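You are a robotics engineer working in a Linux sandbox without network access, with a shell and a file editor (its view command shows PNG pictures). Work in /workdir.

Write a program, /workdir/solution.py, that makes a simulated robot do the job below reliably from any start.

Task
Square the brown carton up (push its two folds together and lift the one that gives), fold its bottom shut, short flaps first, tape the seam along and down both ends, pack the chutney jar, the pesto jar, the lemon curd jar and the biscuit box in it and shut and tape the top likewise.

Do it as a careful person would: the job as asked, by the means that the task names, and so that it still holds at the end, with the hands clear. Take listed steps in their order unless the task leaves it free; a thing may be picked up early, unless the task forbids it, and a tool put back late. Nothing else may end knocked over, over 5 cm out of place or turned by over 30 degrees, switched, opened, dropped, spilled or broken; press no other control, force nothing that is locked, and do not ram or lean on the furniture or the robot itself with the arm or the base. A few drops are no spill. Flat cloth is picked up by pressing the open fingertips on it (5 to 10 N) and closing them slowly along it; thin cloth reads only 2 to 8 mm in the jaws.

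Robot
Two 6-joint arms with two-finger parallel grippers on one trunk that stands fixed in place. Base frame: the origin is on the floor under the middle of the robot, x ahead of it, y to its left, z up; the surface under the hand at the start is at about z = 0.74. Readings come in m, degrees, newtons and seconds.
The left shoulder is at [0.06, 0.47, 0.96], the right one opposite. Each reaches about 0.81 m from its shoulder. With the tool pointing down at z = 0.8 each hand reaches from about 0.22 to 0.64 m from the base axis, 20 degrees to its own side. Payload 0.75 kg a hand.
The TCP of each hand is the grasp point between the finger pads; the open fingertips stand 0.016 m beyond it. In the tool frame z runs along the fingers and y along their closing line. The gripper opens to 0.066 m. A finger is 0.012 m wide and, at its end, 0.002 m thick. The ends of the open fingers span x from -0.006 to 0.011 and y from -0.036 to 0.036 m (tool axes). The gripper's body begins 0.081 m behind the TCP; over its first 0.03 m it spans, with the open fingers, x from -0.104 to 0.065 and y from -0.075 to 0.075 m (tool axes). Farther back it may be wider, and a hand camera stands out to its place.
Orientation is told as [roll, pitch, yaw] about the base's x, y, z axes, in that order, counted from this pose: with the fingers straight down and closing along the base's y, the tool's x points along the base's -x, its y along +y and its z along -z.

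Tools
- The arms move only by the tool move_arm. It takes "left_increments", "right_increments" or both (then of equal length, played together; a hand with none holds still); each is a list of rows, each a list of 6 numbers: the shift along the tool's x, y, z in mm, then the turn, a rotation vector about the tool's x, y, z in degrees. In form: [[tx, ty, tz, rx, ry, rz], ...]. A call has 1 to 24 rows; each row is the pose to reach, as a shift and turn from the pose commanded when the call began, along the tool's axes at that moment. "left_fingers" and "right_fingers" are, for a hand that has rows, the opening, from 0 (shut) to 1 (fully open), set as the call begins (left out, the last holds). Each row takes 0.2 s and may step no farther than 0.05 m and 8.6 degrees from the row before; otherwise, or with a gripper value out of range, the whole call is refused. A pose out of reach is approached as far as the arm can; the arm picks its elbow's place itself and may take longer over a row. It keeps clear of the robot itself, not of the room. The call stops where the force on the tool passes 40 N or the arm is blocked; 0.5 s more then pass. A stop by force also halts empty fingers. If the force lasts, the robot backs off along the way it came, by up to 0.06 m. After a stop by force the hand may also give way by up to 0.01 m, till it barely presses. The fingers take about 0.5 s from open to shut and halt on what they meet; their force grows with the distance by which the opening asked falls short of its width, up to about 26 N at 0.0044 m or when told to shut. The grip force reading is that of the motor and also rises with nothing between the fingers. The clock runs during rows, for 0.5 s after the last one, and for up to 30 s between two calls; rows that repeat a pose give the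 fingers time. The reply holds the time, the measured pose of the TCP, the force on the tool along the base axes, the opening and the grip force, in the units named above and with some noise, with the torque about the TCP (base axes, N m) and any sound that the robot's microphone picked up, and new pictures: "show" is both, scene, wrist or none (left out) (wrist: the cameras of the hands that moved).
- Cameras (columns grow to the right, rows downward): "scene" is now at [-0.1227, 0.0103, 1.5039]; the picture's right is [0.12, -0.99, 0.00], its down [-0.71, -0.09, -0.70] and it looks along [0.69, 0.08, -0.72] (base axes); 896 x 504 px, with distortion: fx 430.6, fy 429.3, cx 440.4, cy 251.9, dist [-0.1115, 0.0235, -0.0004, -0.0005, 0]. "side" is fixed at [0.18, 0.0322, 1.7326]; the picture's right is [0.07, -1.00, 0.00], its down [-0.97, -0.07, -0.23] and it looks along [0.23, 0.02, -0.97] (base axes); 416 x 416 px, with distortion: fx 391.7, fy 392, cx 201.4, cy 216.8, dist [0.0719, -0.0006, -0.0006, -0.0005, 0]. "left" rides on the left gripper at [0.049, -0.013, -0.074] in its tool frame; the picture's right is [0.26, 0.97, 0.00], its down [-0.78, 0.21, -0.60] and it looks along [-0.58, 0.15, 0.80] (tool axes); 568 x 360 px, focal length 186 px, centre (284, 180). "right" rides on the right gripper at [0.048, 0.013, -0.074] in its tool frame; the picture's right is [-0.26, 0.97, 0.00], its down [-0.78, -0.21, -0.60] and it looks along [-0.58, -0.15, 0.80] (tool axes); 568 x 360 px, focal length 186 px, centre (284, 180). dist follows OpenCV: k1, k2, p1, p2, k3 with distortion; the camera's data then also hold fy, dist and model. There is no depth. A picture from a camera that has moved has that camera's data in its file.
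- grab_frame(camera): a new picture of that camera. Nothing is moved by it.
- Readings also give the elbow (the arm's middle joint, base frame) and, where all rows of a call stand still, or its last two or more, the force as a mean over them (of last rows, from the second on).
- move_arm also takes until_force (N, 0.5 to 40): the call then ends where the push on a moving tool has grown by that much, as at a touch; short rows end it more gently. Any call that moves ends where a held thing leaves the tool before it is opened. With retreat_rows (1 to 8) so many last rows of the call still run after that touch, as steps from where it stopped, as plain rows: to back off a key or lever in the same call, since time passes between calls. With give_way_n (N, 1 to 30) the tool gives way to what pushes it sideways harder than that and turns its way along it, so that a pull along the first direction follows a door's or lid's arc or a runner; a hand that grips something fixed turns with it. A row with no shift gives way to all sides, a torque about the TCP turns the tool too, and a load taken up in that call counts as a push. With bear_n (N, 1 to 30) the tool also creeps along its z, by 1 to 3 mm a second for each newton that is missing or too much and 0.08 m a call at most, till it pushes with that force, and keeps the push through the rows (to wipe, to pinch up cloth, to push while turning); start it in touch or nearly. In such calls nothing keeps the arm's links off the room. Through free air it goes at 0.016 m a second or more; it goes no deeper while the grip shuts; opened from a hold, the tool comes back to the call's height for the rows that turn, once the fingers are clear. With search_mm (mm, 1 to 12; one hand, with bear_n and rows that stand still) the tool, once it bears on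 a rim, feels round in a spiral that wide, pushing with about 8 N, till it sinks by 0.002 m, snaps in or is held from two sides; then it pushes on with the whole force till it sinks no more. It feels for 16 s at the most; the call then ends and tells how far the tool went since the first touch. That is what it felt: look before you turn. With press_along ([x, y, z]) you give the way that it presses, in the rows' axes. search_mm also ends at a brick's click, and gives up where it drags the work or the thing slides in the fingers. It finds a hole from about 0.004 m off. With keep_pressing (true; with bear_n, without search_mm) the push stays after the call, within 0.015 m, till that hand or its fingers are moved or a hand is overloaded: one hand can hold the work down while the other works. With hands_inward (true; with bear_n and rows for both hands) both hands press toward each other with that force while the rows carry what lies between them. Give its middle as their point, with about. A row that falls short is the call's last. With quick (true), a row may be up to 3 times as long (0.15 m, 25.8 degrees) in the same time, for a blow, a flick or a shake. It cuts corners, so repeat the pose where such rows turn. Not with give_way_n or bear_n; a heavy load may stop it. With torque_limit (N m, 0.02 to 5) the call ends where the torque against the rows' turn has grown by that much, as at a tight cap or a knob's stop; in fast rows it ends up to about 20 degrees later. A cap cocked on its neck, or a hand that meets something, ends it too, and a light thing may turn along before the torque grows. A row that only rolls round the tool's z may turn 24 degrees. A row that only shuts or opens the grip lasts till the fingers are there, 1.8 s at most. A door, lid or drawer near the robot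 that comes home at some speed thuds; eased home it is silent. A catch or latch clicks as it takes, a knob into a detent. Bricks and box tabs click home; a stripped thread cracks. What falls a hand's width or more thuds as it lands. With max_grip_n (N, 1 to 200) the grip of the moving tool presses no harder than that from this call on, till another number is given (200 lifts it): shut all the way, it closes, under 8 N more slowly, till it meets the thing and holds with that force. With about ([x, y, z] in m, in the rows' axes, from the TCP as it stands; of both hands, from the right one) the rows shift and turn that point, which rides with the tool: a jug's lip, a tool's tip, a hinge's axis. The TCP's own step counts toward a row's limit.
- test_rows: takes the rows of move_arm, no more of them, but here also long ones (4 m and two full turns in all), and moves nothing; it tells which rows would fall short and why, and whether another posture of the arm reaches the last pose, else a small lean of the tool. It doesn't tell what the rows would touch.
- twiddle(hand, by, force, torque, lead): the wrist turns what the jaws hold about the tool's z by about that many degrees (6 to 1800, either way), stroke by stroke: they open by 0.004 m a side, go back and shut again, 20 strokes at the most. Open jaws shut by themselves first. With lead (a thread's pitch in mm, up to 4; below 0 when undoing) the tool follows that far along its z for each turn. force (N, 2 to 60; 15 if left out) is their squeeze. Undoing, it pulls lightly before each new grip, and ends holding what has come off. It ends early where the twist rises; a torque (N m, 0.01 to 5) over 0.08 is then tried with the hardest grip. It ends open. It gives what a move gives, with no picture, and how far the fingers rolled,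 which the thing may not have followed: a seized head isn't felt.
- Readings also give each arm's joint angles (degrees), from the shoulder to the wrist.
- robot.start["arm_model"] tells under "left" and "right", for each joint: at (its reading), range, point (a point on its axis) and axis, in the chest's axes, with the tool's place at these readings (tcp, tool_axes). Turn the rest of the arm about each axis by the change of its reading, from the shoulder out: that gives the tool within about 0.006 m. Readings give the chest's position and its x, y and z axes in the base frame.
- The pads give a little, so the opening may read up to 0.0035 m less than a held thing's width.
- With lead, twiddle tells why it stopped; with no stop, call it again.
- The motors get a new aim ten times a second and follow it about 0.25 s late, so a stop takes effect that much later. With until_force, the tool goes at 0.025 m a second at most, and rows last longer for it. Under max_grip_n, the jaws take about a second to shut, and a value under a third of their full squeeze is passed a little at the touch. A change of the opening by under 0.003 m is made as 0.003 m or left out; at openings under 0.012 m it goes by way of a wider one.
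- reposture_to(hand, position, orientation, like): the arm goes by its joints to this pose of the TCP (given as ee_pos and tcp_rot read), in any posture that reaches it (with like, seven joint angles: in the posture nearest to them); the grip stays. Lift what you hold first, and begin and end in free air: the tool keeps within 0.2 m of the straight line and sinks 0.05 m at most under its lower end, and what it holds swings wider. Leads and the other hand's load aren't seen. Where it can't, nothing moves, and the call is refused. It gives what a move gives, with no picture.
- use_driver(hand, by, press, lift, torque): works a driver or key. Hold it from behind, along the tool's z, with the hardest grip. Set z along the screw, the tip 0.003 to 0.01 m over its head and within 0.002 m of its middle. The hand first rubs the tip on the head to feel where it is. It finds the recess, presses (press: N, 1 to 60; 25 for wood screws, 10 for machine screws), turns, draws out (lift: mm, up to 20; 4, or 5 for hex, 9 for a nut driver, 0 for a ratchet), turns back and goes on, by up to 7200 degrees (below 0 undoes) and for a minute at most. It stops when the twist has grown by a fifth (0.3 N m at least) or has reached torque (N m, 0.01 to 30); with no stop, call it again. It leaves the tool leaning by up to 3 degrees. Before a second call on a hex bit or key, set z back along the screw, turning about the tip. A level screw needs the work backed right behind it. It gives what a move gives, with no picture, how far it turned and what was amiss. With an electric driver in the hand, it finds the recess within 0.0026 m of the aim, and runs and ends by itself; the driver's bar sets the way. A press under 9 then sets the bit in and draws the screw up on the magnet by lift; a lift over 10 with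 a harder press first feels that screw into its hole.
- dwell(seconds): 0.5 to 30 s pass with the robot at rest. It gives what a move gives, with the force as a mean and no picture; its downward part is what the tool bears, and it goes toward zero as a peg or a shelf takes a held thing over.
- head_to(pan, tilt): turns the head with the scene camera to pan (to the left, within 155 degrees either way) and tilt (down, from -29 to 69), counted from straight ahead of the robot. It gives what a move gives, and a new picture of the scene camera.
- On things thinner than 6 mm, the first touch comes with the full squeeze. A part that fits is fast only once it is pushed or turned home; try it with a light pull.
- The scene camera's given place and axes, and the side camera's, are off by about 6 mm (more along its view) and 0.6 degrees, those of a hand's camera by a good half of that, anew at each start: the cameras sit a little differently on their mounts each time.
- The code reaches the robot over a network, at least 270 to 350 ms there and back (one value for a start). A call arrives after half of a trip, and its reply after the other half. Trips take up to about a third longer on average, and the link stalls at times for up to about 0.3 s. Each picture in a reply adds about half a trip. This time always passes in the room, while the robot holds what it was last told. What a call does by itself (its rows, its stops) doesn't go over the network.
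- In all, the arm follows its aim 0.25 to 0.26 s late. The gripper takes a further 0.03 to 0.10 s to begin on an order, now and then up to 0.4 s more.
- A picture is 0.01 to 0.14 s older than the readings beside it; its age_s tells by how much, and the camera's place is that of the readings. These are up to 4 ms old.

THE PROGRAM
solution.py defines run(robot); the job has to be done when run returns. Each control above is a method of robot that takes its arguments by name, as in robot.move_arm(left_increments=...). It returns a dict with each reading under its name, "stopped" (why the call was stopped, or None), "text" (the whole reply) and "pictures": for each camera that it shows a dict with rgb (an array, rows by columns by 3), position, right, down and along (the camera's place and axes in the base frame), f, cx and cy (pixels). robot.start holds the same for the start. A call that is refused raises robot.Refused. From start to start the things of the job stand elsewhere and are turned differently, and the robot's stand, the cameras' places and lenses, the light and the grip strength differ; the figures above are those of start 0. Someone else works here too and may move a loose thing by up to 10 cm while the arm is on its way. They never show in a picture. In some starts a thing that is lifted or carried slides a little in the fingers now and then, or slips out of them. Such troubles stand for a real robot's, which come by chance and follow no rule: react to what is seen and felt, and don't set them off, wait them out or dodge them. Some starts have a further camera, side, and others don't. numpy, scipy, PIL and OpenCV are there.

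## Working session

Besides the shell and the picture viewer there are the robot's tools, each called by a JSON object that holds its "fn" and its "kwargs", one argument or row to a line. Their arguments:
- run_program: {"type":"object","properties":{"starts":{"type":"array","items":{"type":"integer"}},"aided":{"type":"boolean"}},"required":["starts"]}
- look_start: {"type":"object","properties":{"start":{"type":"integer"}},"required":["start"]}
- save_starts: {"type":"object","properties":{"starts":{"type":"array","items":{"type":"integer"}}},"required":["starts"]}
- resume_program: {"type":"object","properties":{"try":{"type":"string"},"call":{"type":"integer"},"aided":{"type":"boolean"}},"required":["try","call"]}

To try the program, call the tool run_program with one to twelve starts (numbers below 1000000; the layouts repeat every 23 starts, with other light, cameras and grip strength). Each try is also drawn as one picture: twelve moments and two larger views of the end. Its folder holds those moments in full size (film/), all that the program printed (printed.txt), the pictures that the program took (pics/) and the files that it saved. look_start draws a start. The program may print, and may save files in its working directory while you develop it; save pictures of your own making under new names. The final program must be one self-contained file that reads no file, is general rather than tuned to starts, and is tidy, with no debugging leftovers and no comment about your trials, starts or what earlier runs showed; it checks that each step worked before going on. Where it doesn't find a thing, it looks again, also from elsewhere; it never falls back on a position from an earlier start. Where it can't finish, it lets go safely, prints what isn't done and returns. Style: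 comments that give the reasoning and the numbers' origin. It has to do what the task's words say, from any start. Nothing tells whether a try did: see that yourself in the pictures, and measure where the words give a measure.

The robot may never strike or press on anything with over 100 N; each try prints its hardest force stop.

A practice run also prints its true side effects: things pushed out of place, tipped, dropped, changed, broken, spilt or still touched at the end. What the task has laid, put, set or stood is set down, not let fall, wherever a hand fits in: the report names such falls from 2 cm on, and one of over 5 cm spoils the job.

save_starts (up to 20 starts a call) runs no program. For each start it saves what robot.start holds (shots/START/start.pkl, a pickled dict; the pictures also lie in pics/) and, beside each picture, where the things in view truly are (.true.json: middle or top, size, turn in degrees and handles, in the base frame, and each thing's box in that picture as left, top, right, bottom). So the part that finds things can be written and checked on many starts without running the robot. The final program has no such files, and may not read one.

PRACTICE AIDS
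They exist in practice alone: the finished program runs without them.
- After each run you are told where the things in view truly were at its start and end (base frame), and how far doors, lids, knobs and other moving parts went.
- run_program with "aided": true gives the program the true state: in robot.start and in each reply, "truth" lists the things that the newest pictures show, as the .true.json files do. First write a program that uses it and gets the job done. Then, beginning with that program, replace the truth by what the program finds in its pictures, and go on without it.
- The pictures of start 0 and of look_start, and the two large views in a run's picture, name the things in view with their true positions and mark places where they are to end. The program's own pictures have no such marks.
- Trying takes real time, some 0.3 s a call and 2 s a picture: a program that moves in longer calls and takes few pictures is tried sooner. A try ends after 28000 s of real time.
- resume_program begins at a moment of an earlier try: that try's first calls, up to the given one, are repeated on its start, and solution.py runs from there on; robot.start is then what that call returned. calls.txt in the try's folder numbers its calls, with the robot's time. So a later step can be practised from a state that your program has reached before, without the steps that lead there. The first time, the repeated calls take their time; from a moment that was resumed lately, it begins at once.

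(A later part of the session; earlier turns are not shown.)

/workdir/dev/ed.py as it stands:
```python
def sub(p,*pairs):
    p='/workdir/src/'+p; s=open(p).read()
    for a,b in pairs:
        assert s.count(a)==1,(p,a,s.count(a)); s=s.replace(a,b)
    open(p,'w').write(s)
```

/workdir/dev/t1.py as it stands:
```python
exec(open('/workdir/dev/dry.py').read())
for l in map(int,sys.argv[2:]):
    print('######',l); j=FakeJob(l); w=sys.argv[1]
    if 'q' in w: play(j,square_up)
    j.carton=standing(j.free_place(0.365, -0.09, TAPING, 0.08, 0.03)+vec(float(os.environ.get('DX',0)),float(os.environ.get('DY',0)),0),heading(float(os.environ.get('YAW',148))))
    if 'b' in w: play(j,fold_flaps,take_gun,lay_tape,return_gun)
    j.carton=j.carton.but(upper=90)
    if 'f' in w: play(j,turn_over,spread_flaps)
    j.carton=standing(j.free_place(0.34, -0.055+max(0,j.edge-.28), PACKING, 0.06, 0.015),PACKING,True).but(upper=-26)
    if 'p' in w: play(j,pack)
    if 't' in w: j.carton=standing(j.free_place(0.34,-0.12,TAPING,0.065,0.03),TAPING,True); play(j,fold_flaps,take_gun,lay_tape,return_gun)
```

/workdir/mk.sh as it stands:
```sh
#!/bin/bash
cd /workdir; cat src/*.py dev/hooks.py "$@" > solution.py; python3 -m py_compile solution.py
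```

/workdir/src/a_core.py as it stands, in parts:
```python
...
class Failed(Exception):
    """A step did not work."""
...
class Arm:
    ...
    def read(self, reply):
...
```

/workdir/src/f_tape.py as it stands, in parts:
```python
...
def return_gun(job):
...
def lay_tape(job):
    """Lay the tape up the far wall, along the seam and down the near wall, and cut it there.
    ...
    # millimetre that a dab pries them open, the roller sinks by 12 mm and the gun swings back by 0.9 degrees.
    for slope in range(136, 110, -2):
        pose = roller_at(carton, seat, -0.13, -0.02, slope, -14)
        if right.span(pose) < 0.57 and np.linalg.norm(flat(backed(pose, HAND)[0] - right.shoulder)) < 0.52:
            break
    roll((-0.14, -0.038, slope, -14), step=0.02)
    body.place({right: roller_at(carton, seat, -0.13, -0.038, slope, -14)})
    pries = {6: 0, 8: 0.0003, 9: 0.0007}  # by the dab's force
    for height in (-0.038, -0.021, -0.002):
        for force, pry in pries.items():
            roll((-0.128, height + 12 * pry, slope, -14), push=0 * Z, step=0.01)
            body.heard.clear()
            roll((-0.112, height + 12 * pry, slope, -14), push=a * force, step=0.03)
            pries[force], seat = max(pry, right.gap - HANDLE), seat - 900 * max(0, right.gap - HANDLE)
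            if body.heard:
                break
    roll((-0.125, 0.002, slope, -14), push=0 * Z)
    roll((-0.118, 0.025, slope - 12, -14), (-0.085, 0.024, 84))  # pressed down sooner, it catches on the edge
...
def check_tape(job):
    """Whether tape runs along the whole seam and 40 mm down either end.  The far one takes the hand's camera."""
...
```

{"fn": "resume_program", "kwargs": {
  "try": "131_start138",
  "call": 338,
  "aided": true
}}

```text
start 138: the program ran to its end; ended at 734 s after 130 calls; force stops 0; side effects: none; picture: runs/133_start138/film.png
truly, at the start (base frame, m): brown carton middle [0.358, 0.006, 0.742], turned -72.0 degrees; chutney jar middle [0.684, 0.192, 0.778], turned 73.0 degrees; brown carton inside top [0.316, -0.008, 0.818], turned -72.0 degrees; pesto jar middle [0.605, 0.204, 0.778], turned 82.0 degrees; lemon curd jar middle [0.526, 0.217, 0.778], turned 91.0 degrees; biscuit box middle [0.447, 0.229, 0.774], turned 81.0 degrees; brown carton left bottom flap middle [0.27, 0.004, 0.748], turned to 0.0 degrees (shut 90.0, open 0.0); brown carton front bottom flap middle [0.274, -0.021, 0.742], turned to 0.0 degrees (shut 90.0, open 0.0); brown carton left wall middle [0.351, 0.03, 0.748], turned to 2.0 degrees (shut 90.0, open 0.0); brown carton back bottom flap middle [0.319, -0.164, 0.751], turned to 0.0 degrees (shut 90.0, open 0.0); pantry tray middle [0.558, 0.212, 0.746], turned 81.0 degrees; brown carton back wall middle [0.404, -0.137, 0.751], turned to 178.0 degrees (shut 90.0, open 0.0); brown carton left top flap middle [0.432, 0.055, 0.748], turned to 0.0 degrees (shut 90.0, open 0.0); brown carton front top flap middle [0.443, 0.033, 0.742], turned to 0.0 degrees (shut 90.0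, open 0.0); yellow napkin middle [0.421, 0.549, 0.742], its own corners [[0.6, 0.373, 0.74], [0.601, 0.726, 0.74], [0.24, 0.723, 0.74], [0.24, 0.374, 0.74]], 100% lying open; brown carton back top flap middle [0.488, -0.11, 0.751], turned to 0.0 degrees (shut 90.0, open 0.0)
truly, at the end (base frame, m): brown carton middle [0.407, -0.044, 0.866], turned 147.0 degrees; chutney jar middle [0.684, 0.192, 0.778], turned 73.0 degrees; brown carton inside top [0.365, -0.108, 0.911], turned 147.0 degrees; pesto jar middle [0.605, 0.204, 0.778], turned 82.0 degrees; lemon curd jar middle [0.526, 0.217, 0.778], turned 91.0 degrees; biscuit box middle [0.447, 0.229, 0.774], turned 81.0 degrees; brown carton back bottom flap middle [0.339, -0.137, 0.917], turned to 90.2 degrees (shut 90.0, open 0.0); brown carton back wall middle [0.318, -0.169, 0.866], turned to 92.6 degrees (shut 90.0, open 0.0); brown carton left bottom flap middle [0.417, -0.14, 0.913], turned to 89.9 degrees (shut 90.0, open 0.0); brown carton right bottom flap middle [0.308, -0.073, 0.913], turned to 89.9 degrees (shut 90.0, open 0.0); brown carton front bottom flap middle [0.386, -0.076, 0.917], turned to 90.2 degrees (shut 90.0, open 0.0); brown carton left wall middle [0.448, -0.162, 0.866], turned to 87.4 degrees (shut 90.0, open 0.0); brown carton right wall middle [0.277, -0.051, 0.866], turned to 87.4 degrees (shut 90.0, open 0.0); brown carton back top flap middle [0.319, -0.168, 0.778], turned to 1.9 degrees (shut 90.0, open 0.0); brown carton front top flap middle [0.407, -0.044, 0.778], turned to 0.3 degrees (shut 90.0, open 0.0); pantry tray middle [0.558, 0.212, 0.746], turned 81.0 degrees
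truly, parts that move: brown carton left bottom flap turns from 90 (shut) to 0 (open) degrees: 0 at the start, 0 to 90 on the way, 89.9 at the end; brown carton front bottom flap turns from 90 (shut) to 0 (open) degrees: 0 at the start, 0 to 90.3 on the way, 90.2 at the end; brown carton left wall turns from 90 (shut) to 0 (open) degrees: 2 at the start, 2 to 87.4 on the way, 87.4 at the end; brown carton back bottom flap turns from 90 (shut) to 0 (open) degrees: 0 at the start, 0 to 90.3 on the way, 90.2 at the end; brown carton back wall turns from 90 (shut) to 0 (open) degrees: 178 at the start, 92.6 to 178 on the way, 92.6 at the end; brown carton left top flap turns from 90 (shut) to 0 (open) degrees: 0 at the start, -1.1 to 0 on the way, -1.1 at the end; brown carton front top flap turns from 90 (shut) to 0 (open) degrees: 0 at the start, 0 to 1.3 on the way, 0.3 at the end; brown carton back top flap turns from 90 (shut) to 0 (open) degrees: 0 at the start, 0 to 3 on the way, 1.9 at the end
ALL DONE
```

```bash
cd /workdir && python3 /tmp/pry.py 133; grep "\*\*\|CHECK" runs/133_start138/log.txt | grep -v let_go; ./TT 133_start138 338 450 | sed -E 's/ C [0-9]+ -?[0-9]+ [0-9]+//' | grep -v " F(-1[0-9] "
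```

```text
138 B far 0.0 0.6 1.4r 0.2 1.2 1.6r 0.4 s6 z-20 | near g3.5 p26 s22 z-64..-98 -----r--
CHECK False
** 466 ALL DONE
340 07 F(10 -2 -4) g21.9 lz 60 T(-255 194 -72) R(-259 202 -71) G(-146 129 20) p87 
342 07 F(10 -2 -3) g21.9 lz 6 T(-148 123 15) R(-145 134 14) G(-146 129 20) p113 
347 28 F(15 1 -5) g21.9 lz 8 T(-134 5 -48) R(-130 -0 -46) G(-129 -2 -38) p125 
349 28 F(16 0 -4) g21.9 lz 1 T(-133 2 -41) R(-129 -2 -40) G(-129 -2 -38) p124 
351 32 F(14 -0 -4) g21.9 lz 0 T(-132 3 -40) R(-128 -1 -39) G(-127 -2 -38) p124 
353 34 F(17 -2 -4) g22.0 lz 2 T(-115 2 -47) R(-106 0 -39) G(-111 -1 -38) p122 
357 34 F(15 -1 -3) g22.6 lz 2 T(-115 0 -47) R(-100 -2 -34) G(-111 -1 -34) p121 
361 34 F(18 -1 -4) g23.4 lz 4 T(-117 1 -49) R(-97 -3 -31) G(-111 -3 -29) p119 r
365 34 F(17 -2 -4) g22.2 lz 1 T(-115 2 -34) R(-104 -8 -20) G(-111 -8 -20) p122 
369 34 F(17 -2 -2) g23.2 lz 3 T(-116 1 -34) R(-98 -9 -13) G(-111 -8 -12) p119 
373 34 F(18 -1 -4) g23.6 lz 3 T(-116 4 -28) R(-96 -12 -4) G(-111 -12 -2) p119 r
377 34 F(17 -2 -4) g22.4 lz 3 T(-117 6 -20) R(-105 -16 1) G(-111 -17 4) p120 
381 34 F(17 -2 -4) g23.4 lz 3 T(-115 17 -15) R(-95 -18 15) G(-111 -18 16) p118 
385 34 F(17 -1 -3) g23.9 lz 4 T(-117 30 -16) R(-89 -21 19) G(-112 -22 22) p116 
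387 38 F(-4 -1 -2) g22.2 lz 5 T(-135 30 -25) R(-126 -25 2) G(-125 -27 9) p120 
389 39 F(10 1 -3) g21.9 lz 24 T(-114 31 1) R(-108 -25 17) G(-85 -28 24) p100 
391 39 F(0 1 -8) g21.9 lz 2 T(-87 23 15) R(-82 -29 23) G(-84 -29 24) p84 
394 41 F(8 4 1) g21.9 lz 0 T(-86 -5 13) R(-83 1 24) G(-85 -0 24) p85 
396 41 F(7 5 0) g21.9 lz 0 T(-87 -8 13) R(-84 -2 24) G(-85 -0 24) p85 
398 43 F(6 4 3) g21.9 lz -3 T(-87 -8 13) R(-84 -2 24) G(-85 -0 21) p85 r
400 46 F(-4 -1 -8) g21.9 lz 2 T(-87 -1 13) R(-84 3 24) G(-84 -1 27) p84 
402 52 F(0 1 3) g21.9 lz 3 T(-6 -2 14) R(-6 1 24) G(-4 -1 27) p101 r
414 66 F(4 4 7) g21.9 lz -50 T(35 -6 13) R(35 -0 24) G(95 1 8) p80 rrr
416 66 F(-0 -6 2) g23.0 lz -17 T(41 -5 11) R(64 1 12) G(95 1 8) p50 
418 66 F(1 -7 -0) g23.0 lz 3 T(64 -3 13) R(88 3 8) G(95 1 8) p40 r
420 67 F(3 -8 -3) g22.2 lz 7 T(133 0 -17) R(134 4 -1) G(130 1 10) p38 r
422 72 F(2 -8 -2) g22.2 lz 5 T(129 -6 -24) R(136 0 -11) G(135 1 0) p14 
424 74 F(-6 12 -8) g25.3 lz 7 T(122 20 -64) R(107 1 -15) G(112 -0 -2) p25 
426 74 F(-2 -3 -1) g25.3 lz 8 T(122 22 -69) R(106 1 -20) G(112 -0 -7) p25 
428 74 F(-2 -3 -1) g25.3 lz 7 T(122 22 -74) R(106 1 -24) G(112 -0 -12) p25 
430 74 F(-1 -3 -2) g25.3 lz 6 T(122 22 -78) R(106 1 -28) G(112 -0 -17) p25 
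432 74 F(-2 -2 -2) g25.3 lz 5 T(122 22 -82) R(106 1 -31) G(112 -0 -22) p25 
434 74 F(-1 0 -1) g25.3 lz 4 T(123 21 -86) R(106 1 -36) G(112 -1 -27) p25 snap
436 74 F(-2 -1 -1) g25.3 lz 5 T(123 22 -93) R(106 1 -42) G(112 -1 -32) p26 
438 74 F(-1 -3 -1) g25.5 lz 4 T(123 22 -98) R(106 1 -47) G(112 -1 -37) p26 
440 77 F(-3 10 -9) g25.5 lz 7 T(124 24 -100) R(98 4 -53) G(114 -1 -45) p36 
442 78 F(-3 6 -3) g25.5 lz 2 T(150 24 -67) R(111 -0 -46) G(116 -1 -45) p68 
444 79 F(-0 2 -9) g23.8 lz 6 T(169 -1 36) R(149 1 54) G(146 -1 60) p69 
446 80 F(-3 5 -0) g23.2 lz 7 T(163 186 84) R(150 201 102) G(147 199 110) p67 
```

```bash
cd /workdir && python3 - <<'E'
exec(open('/workdir/dev/ed.py').read())
sub('f_tape.py',('''    for height in (-0.038, -0.021, -0.002):
''','''    for height in (-0.038, -0.021, -0.002)[job.passes % 3:]:  # the farther it has swung, the weaker the hold
'''))
E
cat > dev/u10.py <<'E'
WATCH=('lay_tape',)
LAST=3
_run=run
def rest(job):
    lay_tape(job); return_gun(job)
    if not check_tape(job): raise Failed('not covered')
def run(robot): _run(robot,resume=('131_start138','lay_tape',2,[rest]))
E
./mk.sh dev/x.py dev/u10.py
```

```text
(no output)
```

{"fn": "resume_program", "kwargs": {
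  "try": "131_start138",
  "call": 338,
  "aided": true
}}

```text
start 138: the program ran to its end; ended at 981 s after 284 calls; force stops 0; side effects: none; picture: runs/134_start138/film.png
truly, at the start (base frame, m): brown carton middle [0.358, 0.006, 0.742], turned -72.0 degrees; chutney jar middle [0.684, 0.192, 0.778], turned 73.0 degrees; brown carton inside top [0.316, -0.008, 0.818], turned -72.0 degrees; pesto jar middle [0.605, 0.204, 0.778], turned 82.0 degrees; lemon curd jar middle [0.526, 0.217, 0.778], turned 91.0 degrees; biscuit box middle [0.447, 0.229, 0.774], turned 81.0 degrees; brown carton left bottom flap middle [0.27, 0.004, 0.748], turned to 0.0 degrees (shut 90.0, open 0.0); brown carton front bottom flap middle [0.274, -0.021, 0.742], turned to 0.0 degrees (shut 90.0, open 0.0); brown carton left wall middle [0.351, 0.03, 0.748], turned to 2.0 degrees (shut 90.0, open 0.0); brown carton back bottom flap middle [0.319, -0.164, 0.751], turned to 0.0 degrees (shut 90.0, open 0.0); pantry tray middle [0.558, 0.212, 0.746], turned 81.0 degrees; brown carton back wall middle [0.404, -0.137, 0.751], turned to 178.0 degrees (shut 90.0, open 0.0); brown carton left top flap middle [0.432, 0.055, 0.748], turned to 0.0 degrees (shut 90.0, open 0.0); brown carton front top flap middle [0.443, 0.033, 0.742], turned to 0.0 degrees (shut 90.0, open 0.0); yellow napkin middle [0.421, 0.549, 0.742], its own corners [[0.6, 0.373, 0.74], [0.601, 0.726, 0.74], [0.24, 0.723, 0.74], [0.24, 0.374, 0.74]], 100% lying open; brown carton back top flap middle [0.488, -0.11, 0.751], turned to 0.0 degrees (shut 90.0, open 0.0)
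truly, at the end (base frame, m): brown carton middle [0.408, -0.043, 0.866], turned 147.0 degrees; chutney jar middle [0.684, 0.192, 0.778], turned 73.0 degrees; brown carton inside top [0.367, -0.107, 0.911], turned 147.0 degrees; pesto jar middle [0.605, 0.204, 0.778], turned 82.0 degrees; lemon curd jar middle [0.526, 0.217, 0.778], turned 91.0 degrees; biscuit box middle [0.447, 0.229, 0.774], turned 81.0 degrees; brown carton back bottom flap middle [0.34, -0.136, 0.917], turned to 90.2 degrees (shut 90.0, open 0.0); brown carton back wall middle [0.32, -0.168, 0.866], turned to 92.6 degrees (shut 90.0, open 0.0); brown carton left bottom flap middle [0.418, -0.139, 0.913], turned to 90.0 degrees (shut 90.0, open 0.0); brown carton right bottom flap middle [0.31, -0.072, 0.913], turned to 90.0 degrees (shut 90.0, open 0.0); brown carton front bottom flap middle [0.388, -0.075, 0.917], turned to 90.3 degrees (shut 90.0, open 0.0); brown carton left wall middle [0.45, -0.161, 0.866], turned to 87.4 degrees (shut 90.0, open 0.0); brown carton right wall middle [0.279, -0.05, 0.866], turned to 87.4 degrees (shut 90.0, open 0.0); brown carton back top flap middle [0.32, -0.168, 0.778], turned to 0.4 degrees (shut 90.0, open 0.0); brown carton front top flap middle [0.408, -0.044, 0.778], turned to 1.3 degrees (shut 90.0, open 0.0); pantry tray middle [0.558, 0.212, 0.746], turned 81.0 degrees
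truly, parts that move: brown carton left bottom flap turns from 90 (shut) to 0 (open) degrees: 0 at the start, 0 to 90 on the way, 90 at the end; brown carton front bottom flap turns from 90 (shut) to 0 (open) degrees: 0 at the start, 0 to 90.3 on the way, 90.3 at the end; brown carton left wall turns from 90 (shut) to 0 (open) degrees: 2 at the start, 2 to 87.5 on the way, 87.4 at the end; brown carton back bottom flap turns from 90 (shut) to 0 (open) degrees: 0 at the start, 0 to 90.3 on the way, 90.2 at the end; brown carton back wall turns from 90 (shut) to 0 (open) degrees: 178 at the start, 92.5 to 178 on the way, 92.6 at the end; brown carton left top flap turns from 90 (shut) to 0 (open) degrees: 0 at the start, -1.1 to 0 on the way, -1.1 at the end; brown carton front top flap turns from 90 (shut) to 0 (open) degrees: 0 at the start, -1.5 to 1.9 on the way, 1.3 at the end; brown carton back top flap turns from 90 (shut) to 0 (open) degrees: 0 at the start, 0 to 3.6 on the way, 0.4 at the end
not covered
ALL DONE
```

```bash
cd /workdir && cp /tmp/pry.py dev/pry.py; python3 /tmp/pry.py 134; grep "\*\*\|CHECK" runs/134_start138/log.txt | grep -v let_go
```

```text
138 B far 0.0 1.2 1.4r 0.4 1.0 1.6 0.4 s16 z-20 | near g3.5 p27 s27 z-64..-100 -----r--
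138 B far 0.0 0.8 1.2r 0.2 1.0 s4 z-14 | near g2.1 p23 s13 z-41..-79 rr------
** 466 not covered rest:2574
** 620 ALL DONE
```

```bash
cd /workdir && cp -r src old/src_135 && ./mk.sh dev/x.py dev/w.py && for l in 1 9; do python3 dev/t1.py qbfpt $l 2>&1 | grep -i "fail\|error\|Traceback" | head -3; done
```

```text
(no output)
```

{"fn": "run_program", "kwargs": {
  "starts": [31,78,135,154,157,160,161,162,163,164,165,166],
  "aided": true
}}

```text
start 31: the program ran to its end; ended at 1327 s after 782 calls; force stops 0; side effects: none; picture: runs/135_start31/film.png
truly, at the start (base frame, m): brown carton middle [0.437, -0.096, 0.742], turned -58.0 degrees; chutney jar middle [0.369, 0.169, 0.778], turned -85.0 degrees; brown carton inside top [0.399, -0.12, 0.818], turned -58.0 degrees; pesto jar middle [0.447, 0.188, 0.778], turned -76.0 degrees; lemon curd jar middle [0.525, 0.206, 0.778], turned -67.0 degrees; biscuit box middle [0.603, 0.224, 0.774], turned -77.0 degrees; brown carton left bottom flap middle [0.351, -0.12, 0.748], turned to 0.0 degrees (shut 90.0, open 0.0); brown carton left wall middle [0.423, -0.075, 0.748], turned to 2.0 degrees (shut 90.0, open 0.0); brown carton front bottom flap middle [0.361, -0.143, 0.742], turned to 0.0 degrees (shut 90.0, open 0.0); brown carton left top flap middle [0.496, -0.03, 0.748], turned to 0.0 degrees (shut 90.0, open 0.0); brown carton front top flap middle [0.512, -0.05, 0.742], turned to 0.0 degrees (shut 90.0, open 0.0); brown carton back bottom flap middle [0.44, -0.271, 0.751], turned to 0.0 degrees (shut 90.0, open 0.0); pantry tray middle [0.494, 0.199, 0.746], turned -77.0 degrees; brown carton back wall middle [0.516, -0.224, 0.751], turned to 178.0 degrees (shut 90.0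, open 0.0); brown carton back top flap middle [0.591, -0.177, 0.751], turned to 0.0 degrees (shut 90.0, open 0.0); yellow napkin middle [0.471, 0.499, 0.742], its own corners [[0.65, 0.323, 0.74], [0.651, 0.676, 0.74], [0.29, 0.673, 0.74], [0.29, 0.324, 0.74]], 100% lying open
truly, at the end (base frame, m): chutney jar middle [0.396, -0.136, 0.782], turned -120.0 degrees; brown carton inside top [0.334, -0.117, 0.748], turned -32.0 degrees; pesto jar middle [0.33, -0.159, 0.78], turned -177.0 degrees; lemon curd jar middle [0.269, -0.117, 0.782], turned -175.0 degrees; biscuit box middle [0.336, -0.082, 0.777], turned -121.0 degrees; brown carton back top flap middle [0.319, -0.153, 0.843], turned to 90.2 degrees (shut 90.0, open 0.0); brown carton right top flap middle [0.39, -0.154, 0.839], turned to 89.9 degrees (shut 90.0, open 0.0); brown carton back wall middle [0.298, -0.185, 0.792], turned to 92.5 degrees (shut 90.0, open 0.0); brown carton left top flap middle [0.284, -0.083, 0.839], turned to 89.9 degrees (shut 90.0, open 0.0); brown carton front top flap middle [0.355, -0.084, 0.843], turned to 90.2 degrees (shut 90.0, open 0.0); brown carton left wall middle [0.251, -0.064, 0.792], turned to 87.5 degrees (shut 90.0, open 0.0); brown carton back bottom flap middle [0.319, -0.153, 0.742], turned to 90.0 degrees (shut 90.0, open 0.0); brown carton left bottom flap middle [0.284, -0.083, 0.745], turned to 89.7 degrees (shut 90.0, open 0.0); brown carton front bottom flap middle [0.355, -0.084, 0.742], turned to 90.0 degrees (shut 90.0, open 0.0); pantry tray middle [0.494, 0.199, 0.746], turned -77.0 degrees; red tape gun middle [0.491, -0.514, 0.769], turned 22.0 degrees
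truly, parts that move: brown carton left bottom flap turns from 90 (shut) to 0 (open) degrees: 0 at the start, -0.6 to 96.5 on the way, 89.7 at the end; brown carton left wall turns from 90 (shut) to 0 (open) degrees: 2 at the start, 2 to 135 on the way, 87.5 at the end; brown carton front bottom flap turns from 90 (shut) to 0 (open) degrees: 0 at the start, -52.1 to 90.3 on the way, 90 at the end; brown carton left top flap turns from 90 (shut) to 0 (open) degrees: 0 at the start, -27.4 to 105.9 on the way, 89.9 at the end; brown carton front top flap turns from 90 (shut) to 0 (open) degrees: 0 at the start, -49.3 to 90.3 on the way, 90.2 at the end; brown carton back bottom flap turns from 90 (shut) to 0 (open) degrees: 0 at the start, -14.1 to 90.3 on the way, 90 at the end; brown carton back wall turns from 90 (shut) to 0 (open) degrees: 178 at the start, 45 to 178 on the way, 92.5 at the end; brown carton back top flap turns from 90 (shut) to 0 (open) degrees: 0 at the start, -49.6 to 90.3 on the way, 90.2 at the end
ALL DONE

start 78: the program ran to its end; ended at 1483 s after 854 calls; force stops 0; side effects: none; picture: runs/135_start78/film.png
truly, at the start (base frame, m): chutney jar middle [0.39, 0.106, 0.778], turned -92.0 degrees; brown carton inside top [0.483, -0.125, 0.818], turned -117.0 degrees; pesto jar middle [0.469, 0.115, 0.778], turned -83.0 degrees; lemon curd jar middle [0.549, 0.123, 0.778], turned -74.0 degrees; biscuit box middle [0.628, 0.132, 0.774], turned -84.0 degrees; brown carton back bottom flap middle [0.375, -0.238, 0.751], turned to 0.0 degrees (shut 90.0, open 0.0); brown carton front bottom flap middle [0.444, -0.105, 0.742], turned to 0.0 degrees (shut 90.0, open 0.0); brown carton left bottom flap middle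 [0.459, -0.084, 0.748], turned to 0.0 degrees (shut 90.0, open 0.0); brown carton back wall middle [0.454, -0.279, 0.751], turned to 178.0 degrees (shut 90.0, open 0.0); brown carton left wall middle [0.535, -0.123, 0.748], turned to 2.0 degrees (shut 90.0, open 0.0); pantry tray middle [0.517, 0.12, 0.746], turned -84.0 degrees; brown carton back top flap middle [0.533, -0.319, 0.751], turned to 0.0 degrees (shut 90.0, open 0.0); brown carton left top flap middle [0.61, -0.162, 0.748], turned to 0.0 degrees (shut 90.0, open 0.0); brown carton front top flap middle [0.602, -0.186, 0.742], turned to 0.0 degrees (shut 90.0, open 0.0)
truly, at the end (base frame, m): brown carton middle [0.398, -0.053, 0.792], turned -32.0 degrees; chutney jar middle [0.421, -0.14, 0.782], turned -94.0 degrees; pesto jar middle [0.357, -0.162, 0.781], turned -177.0 degrees; lemon curd jar middle [0.294, -0.122, 0.782], turned -178.0 degrees; biscuit box middle [0.362, -0.084, 0.776], turned -120.0 degrees; brown carton back top flap middle [0.341, -0.153, 0.843], turned to 90.2 degrees (shut 90.0, open 0.0); brown carton right top flap middle [0.412, -0.154, 0.839], turned to 89.9 degrees (shut 90.0, open 0.0); brown carton back wall middle [0.321, -0.186, 0.792], turned to 92.5 degrees (shut 90.0, open 0.0); brown carton left top flap middle [0.306, -0.084, 0.839], turned to 89.9 degrees (shut 90.0, open 0.0); brown carton front top flap middle [0.377, -0.085, 0.843], turned to 90.2 degrees (shut 90.0, open 0.0); brown carton left wall middle [0.273, -0.065, 0.792], turned to 87.5 degrees (shut 90.0, open 0.0); brown carton back bottom flap middle [0.341, -0.153, 0.742], turned to 90.0 degrees (shut 90.0, open 0.0); brown carton left bottom flap middle [0.306, -0.084, 0.745], turned to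 89.7 degrees (shut 90.0, open 0.0); brown carton front bottom flap middle [0.377, -0.085, 0.742], turned to 90.0 degrees (shut 90.0, open 0.0); pantry tray middle [0.517, 0.12, 0.746], turned -84.0 degrees; yellow napkin middle [0.521, 0.449, 0.742], its own corners [[0.7, 0.273, 0.74], [0.701, 0.626, 0.74], [0.34, 0.623, 0.74], [0.34, 0.274, 0.74]], 100% lying open
truly, parts that move: brown carton back bottom flap turns from 90 (shut) to 0 (open) degrees: 0 at the start, -14.6 to 90.3 on the way, 90 at the end; brown carton front bottom flap turns from 90 (shut) to 0 (open) degrees: 0 at the start, -56.2 to 90.3 on the way, 90 at the end; brown carton left bottom flap turns from 90 (shut) to 0 (open) degrees: 0 at the start, -1.7 to 97.9 on the way, 89.7 at the end; brown carton back wall turns from 90 (shut) to 0 (open) degrees: 178 at the start, 45 to 178 on the way, 92.5 at the end; brown carton left wall turns from 90 (shut) to 0 (open) degrees: 2 at the start, 2 to 135 on the way, 87.5 at the end; brown carton back top flap turns from 90 (shut) to 0 (open) degrees: 0 at the start, -42.9 to 90.3 on the way, 90.2 at the end; brown carton left top flap turns from 90 (shut) to 0 (open) degrees: 0 at the start, -30.7 to 106.8 on the way, 89.9 at the end; brown carton front top flap turns from 90 (shut) to 0 (open) degrees: 0 at the start, -40.8 to 90.3 on the way, 90.2 at the end
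ALL DONE

start 135: the program ran to its end; ended at 1484 s after 840 calls; force stops 0; side effects: none; picture: runs/135_start135/film.png
truly, at the start (base frame, m): brown carton middle [0.465, -0.136, 0.742], turned -60.0 degrees; chutney jar middle [0.606, 0.208, 0.778], turned 97.0 degrees; brown carton inside top [0.427, -0.158, 0.818], turned -60.0 degrees; pesto jar middle [0.528, 0.188, 0.778], turned 106.0 degrees; lemon curd jar middle [0.451, 0.168, 0.778], turned 115.0 degrees; biscuit box middle [0.374, 0.147, 0.774], turned 105.0 degrees; pantry tray middle [0.482, 0.176, 0.746], turned 105.0 degrees; brown carton left bottom flap middle [0.379, -0.156, 0.748], turned to 0.0 degrees (shut 90.0, open 0.0); brown carton front bottom flap middle [0.388, -0.18, 0.742], turned to 0.0 degrees (shut 90.0, open 0.0); brown carton left wall middle [0.453, -0.114, 0.748], turned to 2.0 degrees (shut 90.0, open 0.0); brown carton left top flap middle [0.527, -0.072, 0.748], turned to 0.0 degrees (shut 90.0, open 0.0); brown carton front top flap middle [0.542, -0.092, 0.742], turned to 0.0 degrees (shut 90.0, open 0.0); brown carton back bottom flap middle [0.463, -0.31, 0.751], turned to 0.0 degrees (shut 90.0, open 0.0)
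truly, at the end (base frame, m): chutney jar middle [0.274, -0.118, 0.782], turned -12.0 degrees; brown carton inside top [0.337, -0.117, 0.748], turned -33.0 degrees; pesto jar middle [0.338, -0.157, 0.781], turned -1.0 degrees; lemon curd jar middle [0.401, -0.135, 0.782], turned 74.0 degrees; biscuit box middle [0.341, -0.078, 0.777], turned 59.0 degrees; brown carton back top flap middle [0.321, -0.153, 0.843], turned to 90.2 degrees (shut 90.0, open 0.0); brown carton right top flap middle [0.392, -0.155, 0.839], turned to 90.0 degrees (shut 90.0, open 0.0); brown carton back wall middle [0.3, -0.185, 0.792], turned to 92.5 degrees (shut 90.0, open 0.0); brown carton left top flap middle [0.287, -0.083, 0.839], turned to 90.0 degrees (shut 90.0, open 0.0); brown carton front top flap middle [0.358, -0.085, 0.843], turned to 90.3 degrees (shut 90.0, open 0.0); brown carton right wall middle [0.425, -0.175, 0.792], turned to 87.5 degrees (shut 90.0, open 0.0); brown carton left wall middle [0.254, -0.063, 0.792], turned to 87.5 degrees (shut 90.0, open 0.0); brown carton back bottom flap middle [0.321, -0.153, 0.742], turned to 90.0 degrees (shut 90.0, open 0.0); brown carton left bottom flap middle [0.287, -0.083, 0.745], turned to 89.7 degrees (shut 90.0, open 0.0); brown carton front bottom flap middle [0.358, -0.085, 0.742], turned to 90.0 degrees (shut 90.0, open 0.0); pantry tray middle [0.482, 0.177, 0.746], turned 104.0 degrees
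truly, parts that move: brown carton left bottom flap turns from 90 (shut) to 0 (open) degrees: 0 at the start, -0.3 to 98.4 on the way, 89.7 at the end; brown carton front bottom flap turns from 90 (shut) to 0 (open) degrees: 0 at the start, -54.7 to 90.3 on the way, 90 at the end; brown carton left wall turns from 90 (shut) to 0 (open) degrees: 2 at the start, 2 to 135 on the way, 87.5 at the end; brown carton left top flap turns from 90 (shut) to 0 (open) degrees: 0 at the start, -30.4 to 104.2 on the way, 90 at the end; brown carton front top flap turns from 90 (shut) to 0 (open) degrees: 0 at the start, -50 to 90.3 on the way, 90.3 at the end; brown carton back bottom flap turns from 90 (shut) to 0 (open) degrees: 0 at the start, -13.5 to 90.3 on the way, 90 at the end; brown carton back wall turns from 90 (shut) to 0 (open) degrees: 178 at the start, 45 to 178 on the way, 92.5 at the end; brown carton back top flap turns from 90 (shut) to 0 (open) degrees: 0 at the start, -49 to 90.3 on the way, 90.2 at the end
ALL DONE

start 154: the program ran to its end; ended at 1370 s after 815 calls; force stops 0; side effects: none; picture: runs/135_start154/film.png
truly, at the start (base frame, m): chutney jar middle [0.663, 0.129, 0.778], turned 78.0 degrees; brown carton inside top [0.489, -0.097, 0.818], turned -125.0 degrees; pesto jar middle [0.583, 0.135, 0.778], turned 87.0 degrees; lemon curd jar middle [0.503, 0.141, 0.778], turned 96.0 degrees; biscuit box middle [0.423, 0.148, 0.774], turned 86.0 degrees; brown carton back bottom flap middle [0.367, -0.194, 0.751], turned to 0.0 degrees (shut 90.0, open 0.0); brown carton front bottom flap middle [0.453, -0.071, 0.742], turned to 0.0 degrees (shut 90.0, open 0.0); brown carton left bottom flap middle [0.471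, -0.053, 0.748], turned to 0.0 degrees (shut 90.0, open 0.0); brown carton back wall middle [0.44, -0.245, 0.751], turned to 178.0 degrees (shut 90.0, open 0.0); pantry tray middle [0.535, 0.139, 0.746], turned 86.0 degrees; brown carton left wall middle [0.54, -0.102, 0.748], turned to 2.0 degrees (shut 90.0, open 0.0); brown carton back top flap middle [0.513, -0.296, 0.751], turned to 0.0 degrees (shut 90.0, open 0.0); brown carton left top flap middle [0.61, -0.15, 0.748], turned to 0.0 degrees (shut 90.0, open 0.0); brown carton front top flap middle [0.599, -0.173, 0.742], turned to 0.0 degrees (shut 90.0, open 0.0)
truly, at the end (base frame, m): brown carton middle [0.398, -0.056, 0.792], turned -34.0 degrees; chutney jar middle [0.291, -0.118, 0.782], turned -21.0 degrees; pesto jar middle [0.353, -0.161, 0.781], turned -19.0 degrees; lemon curd jar middle [0.419, -0.139, 0.782], turned 53.0 degrees; biscuit box middle [0.363, -0.085, 0.776], turned 59.0 degrees; brown carton back top flap middle [0.339, -0.155, 0.843], turned to 90.2 degrees (shut 90.0, open 0.0); brown carton right top flap middle [0.41, -0.158, 0.839], turned to 90.0 degrees (shut 90.0, open 0.0); brown carton back wall middle [0.317, -0.187, 0.792], turned to 92.5 degrees (shut 90.0, open 0.0); brown carton left top flap middle [0.305, -0.085, 0.839], turned to 90.0 degrees (shut 90.0, open 0.0); brown carton front top flap middle [0.376, -0.088, 0.843], turned to 90.3 degrees (shut 90.0, open 0.0); brown carton left wall middle [0.273, -0.065, 0.792], turned to 87.5 degrees (shut 90.0, open 0.0); brown carton back bottom flap middle [0.339, -0.155, 0.742], turned to 90.0 degrees (shut 90.0, open 0.0); brown carton left bottom flap middle [0.305, -0.085, 0.745], turned to 89.7 degrees (shut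 90.0, open 0.0); brown carton front bottom flap middle [0.376, -0.088, 0.742], turned to 90.0 degrees (shut 90.0, open 0.0); red tape gun middle [0.496, -0.469, 0.769], turned 12.0 degrees; pantry tray middle [0.535, 0.139, 0.746], turned 86.0 degrees
truly, parts that move: brown carton back bottom flap turns from 90 (shut) to 0 (open) degrees: 0 at the start, -14.6 to 90.3 on the way, 90 at the end; brown carton front bottom flap turns from 90 (shut) to 0 (open) degrees: 0 at the start, -55.4 to 90.3 on the way, 90 at the end; brown carton left bottom flap turns from 90 (shut) to 0 (open) degrees: 0 at the start, -1.5 to 98.4 on the way, 89.7 at the end; brown carton back wall turns from 90 (shut) to 0 (open) degrees: 178 at the start, 45 to 178 on the way, 92.5 at the end; brown carton left wall turns from 90 (shut) to 0 (open) degrees: 2 at the start, 2 to 135 on the way, 87.5 at the end; brown carton back top flap turns from 90 (shut) to 0 (open) degrees: 0 at the start, -46.6 to 90.3 on the way, 90.2 at the end; brown carton left top flap turns from 90 (shut) to 0 (open) degrees: 0 at the start, -30.8 to 107.8 on the way, 90 at the end; brown carton front top flap turns from 90 (shut) to 0 (open) degrees: 0 at the start, -45.9 to 90.3 on the way, 90.3 at the end
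ALL DONE

start 157: the program ran to its end; ended at 1712 s after 990 calls; force stops 0; side effects: none; picture: runs/135_start157/film.png
truly, at the start (base frame, m): brown carton middle [0.401, -0.202, 0.742], turned -68.0 degrees; chutney jar middle [0.628, 0.089, 0.778], turned 61.0 degrees; brown carton inside top [0.36, -0.219, 0.818], turned -68.0 degrees; pesto jar middle [0.553, 0.118, 0.778], turned 70.0 degrees; lemon curd jar middle [0.478, 0.147, 0.778], turned 79.0 degrees; biscuit box middle [0.404, 0.175, 0.774], turned 69.0 degrees; brown carton left wall middle [0.392, -0.179, 0.748], turned to 2.0 degrees (shut 90.0, open 0.0); brown carton back wall middle [0.457, -0.341, 0.751], turned to 178.0 degrees (shut 90.0, open 0.0); brown carton left bottom flap middle [0.313, -0.21, 0.748], turned to 0.0 degrees (shut 90.0, open 0.0); brown carton front bottom flap middle [0.319, -0.235, 0.742], turned to 0.0 degrees (shut 90.0, open 0.0); brown carton back bottom flap middle [0.375, -0.374, 0.751], turned to 0.0 degrees (shut 90.0, open 0.0); brown carton left top flap middle [0.471, -0.147, 0.748], turned to 0.0 degrees (shut 90.0, open 0.0); brown carton front top flap middle [0.484, -0.169, 0.742], turned to 0.0 degrees (shut 90.0, open 0.0); pantry tray middle [0.508, 0.135, 0.746], turned 69.0 degrees; brown carton back top flap middle [0.54, -0.308, 0.751], turned to 0.0 degrees (shut 90.0, open 0.0); red tape gun middle [0.545, -0.486, 0.769], turned 3.0 degrees
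truly, at the end (base frame, m): brown carton middle [0.372, -0.056, 0.792], turned -33.0 degrees; chutney jar middle [0.267, -0.12, 0.782], turned -40.0 degrees; brown carton inside top [0.331, -0.121, 0.748], turned -33.0 degrees; pesto jar middle [0.33, -0.162, 0.781], turned -31.0 degrees; lemon curd jar middle [0.393, -0.14, 0.782], turned 36.0 degrees; biscuit box middle [0.336, -0.084, 0.776], turned 60.0 degrees; brown carton back top flap middle [0.315, -0.157, 0.843], turned to 90.2 degrees (shut 90.0, open 0.0); brown carton right top flap middle [0.386, -0.158, 0.839], turned to 90.0 degrees (shut 90.0, open 0.0); brown carton back wall middle [0.295, -0.189, 0.792], turned to 92.4 degrees (shut 90.0, open 0.0); brown carton left top flap middle [0.281, -0.087, 0.839], turned to 90.0 degrees (shut 90.0, open 0.0); brown carton front top flap middle [0.352, -0.088, 0.843], turned to 90.3 degrees (shut 90.0, open 0.0); brown carton right wall middle [0.419, -0.178, 0.792], turned to 87.6 degrees (shut 90.0, open 0.0); brown carton left wall middle [0.248, -0.068, 0.792], turned to 87.6 degrees (shut 90.0, open 0.0); brown carton back bottom flap middle [0.315, -0.157, 0.742], turned to 90.0 degrees (shut 90.0, open 0.0); brown carton left bottom flap middle [0.281, -0.087, 0.745], turned to 89.7 degrees (shut 90.0, open 0.0); brown carton front bottom flap middle [0.352, -0.088, 0.742], turned to 90.0 degrees (shut 90.0, open 0.0)
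truly, parts that move: brown carton left wall turns from 90 (shut) to 0 (open) degrees: 2 at the start, 2 to 135 on the way, 87.6 at the end; brown carton back wall turns from 90 (shut) to 0 (open) degrees: 178 at the start, 45 to 178 on the way, 92.4 at the end; brown carton left bottom flap turns from 90 (shut) to 0 (open) degrees: 0 at the start, -0.9 to 97.9 on the way, 89.7 at the end; brown carton front bottom flap turns from 90 (shut) to 0 (open) degrees: 0 at the start, -55.2 to 90.3 on the way, 90 at the end; brown carton back bottom flap turns from 90 (shut) to 0 (open) degrees: 0 at the start, -13.8 to 90.3 on the way, 90 at the end; brown carton left top flap turns from 90 (shut) to 0 (open) degrees: 0 at the start, -30.6 to 105.3 on the way, 90 at the end; brown carton front top flap turns from 90 (shut) to 0 (open) degrees: 0 at the start, -50.3 to 90.3 on the way, 90.3 at the end; brown carton back top flap turns from 90 (shut) to 0 (open) degrees: 0 at the start, -55 to 90.3 on the way, 90.2 at the end
While shutting and taping the bottom: the tape does not cover the seam and both ends.
ALL DONE

start 160: the program ran to its end; ended at 1546 s after 907 calls; force stops 0; side effects: none; picture: runs/135_start160/film.png
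truly, at the start (base frame, m): chutney jar middle [0.396, 0.125, 0.778], turned -95.0 degrees; brown carton inside top [0.454, -0.12, 0.818], turned -115.0 degrees; pesto jar middle [0.476, 0.128, 0.778], turned -86.0 degrees; lemon curd jar middle [0.556, 0.132, 0.778], turned -77.0 degrees; biscuit box middle [0.636, 0.136, 0.774], turned -87.0 degrees; brown carton back bottom flap middle [0.349, -0.237, 0.751], turned to 0.0 degrees (shut 90.0, open 0.0); brown carton front bottom flap middle [0.414, -0.102, 0.742], turned to 0.0 degrees (shut 90.0, open 0.0); yellow napkin middle [0.471, 0.499, 0.742], its own corners [[0.65, 0.323, 0.74], [0.651, 0.676, 0.74], [0.29, 0.673, 0.74], [0.29, 0.324, 0.74]], 100% lying open; brown carton left bottom flap middle [0.428, -0.08, 0.748], turned to 0.0 degrees (shut 90.0, open 0.0); brown carton back wall middle [0.43, -0.275, 0.751], turned to 178.0 degrees (shut 90.0, open 0.0); brown carton left wall middle [0.505, -0.117, 0.748], turned to 2.0 degrees (shut 90.0, open 0.0); brown carton back top flap middle [0.51, -0.313, 0.751], turned to 0.0 degrees (shut 90.0, open 0.0); brown carton left top flap middle [0.581, -0.153, 0.748], turned to 0.0 degrees (shut 90.0, open 0.0); brown carton front top flap middle [0.574, -0.178, 0.742], turned to 0.0 degrees (shut 90.0, open 0.0)
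truly, at the end (base frame, m): chutney jar middle [0.395, -0.138, 0.782], turned -108.0 degrees; brown carton inside top [0.332, -0.118, 0.748], turned -32.0 degrees; pesto jar middle [0.332, -0.158, 0.781], turned 177.0 degrees; lemon curd jar middle [0.269, -0.12, 0.782], turned -180.0 degrees; biscuit box middle [0.338, -0.079, 0.776], turned -121.0 degrees; brown carton back top flap middle [0.317, -0.154, 0.843], turned to 90.2 degrees (shut 90.0, open 0.0); brown carton right top flap middle [0.388, -0.155, 0.839], turned to 90.0 degrees (shut 90.0, open 0.0); brown carton back wall middle [0.296, -0.186, 0.792], turned to 92.5 degrees (shut 90.0, open 0.0); brown carton left top flap middle [0.282, -0.084, 0.839], turned to 90.0 degrees (shut 90.0, open 0.0); brown carton front top flap middle [0.353, -0.085, 0.843], turned to 90.3 degrees (shut 90.0, open 0.0); brown carton left wall middle [0.249, -0.065, 0.792], turned to 87.5 degrees (shut 90.0, open 0.0); brown carton back bottom flap middle [0.317, -0.154, 0.742], turned to 90.0 degrees (shut 90.0, open 0.0); brown carton left bottom flap middle [0.282, -0.084, 0.745], turned to 89.7 degrees (shut 90.0, open 0.0); brown carton front bottom flap middle [0.353, -0.085, 0.742], turned to 90.0 degrees (shut 90.0, open 0.0); pantry tray middle [0.524, 0.131, 0.746], turned -87.0 degrees; yellow napkin middle [0.471, 0.499, 0.742], its own corners [[0.65, 0.323, 0.74], [0.651, 0.676, 0.74], [0.29, 0.673, 0.74], [0.29, 0.324, 0.74]], 100% lying open
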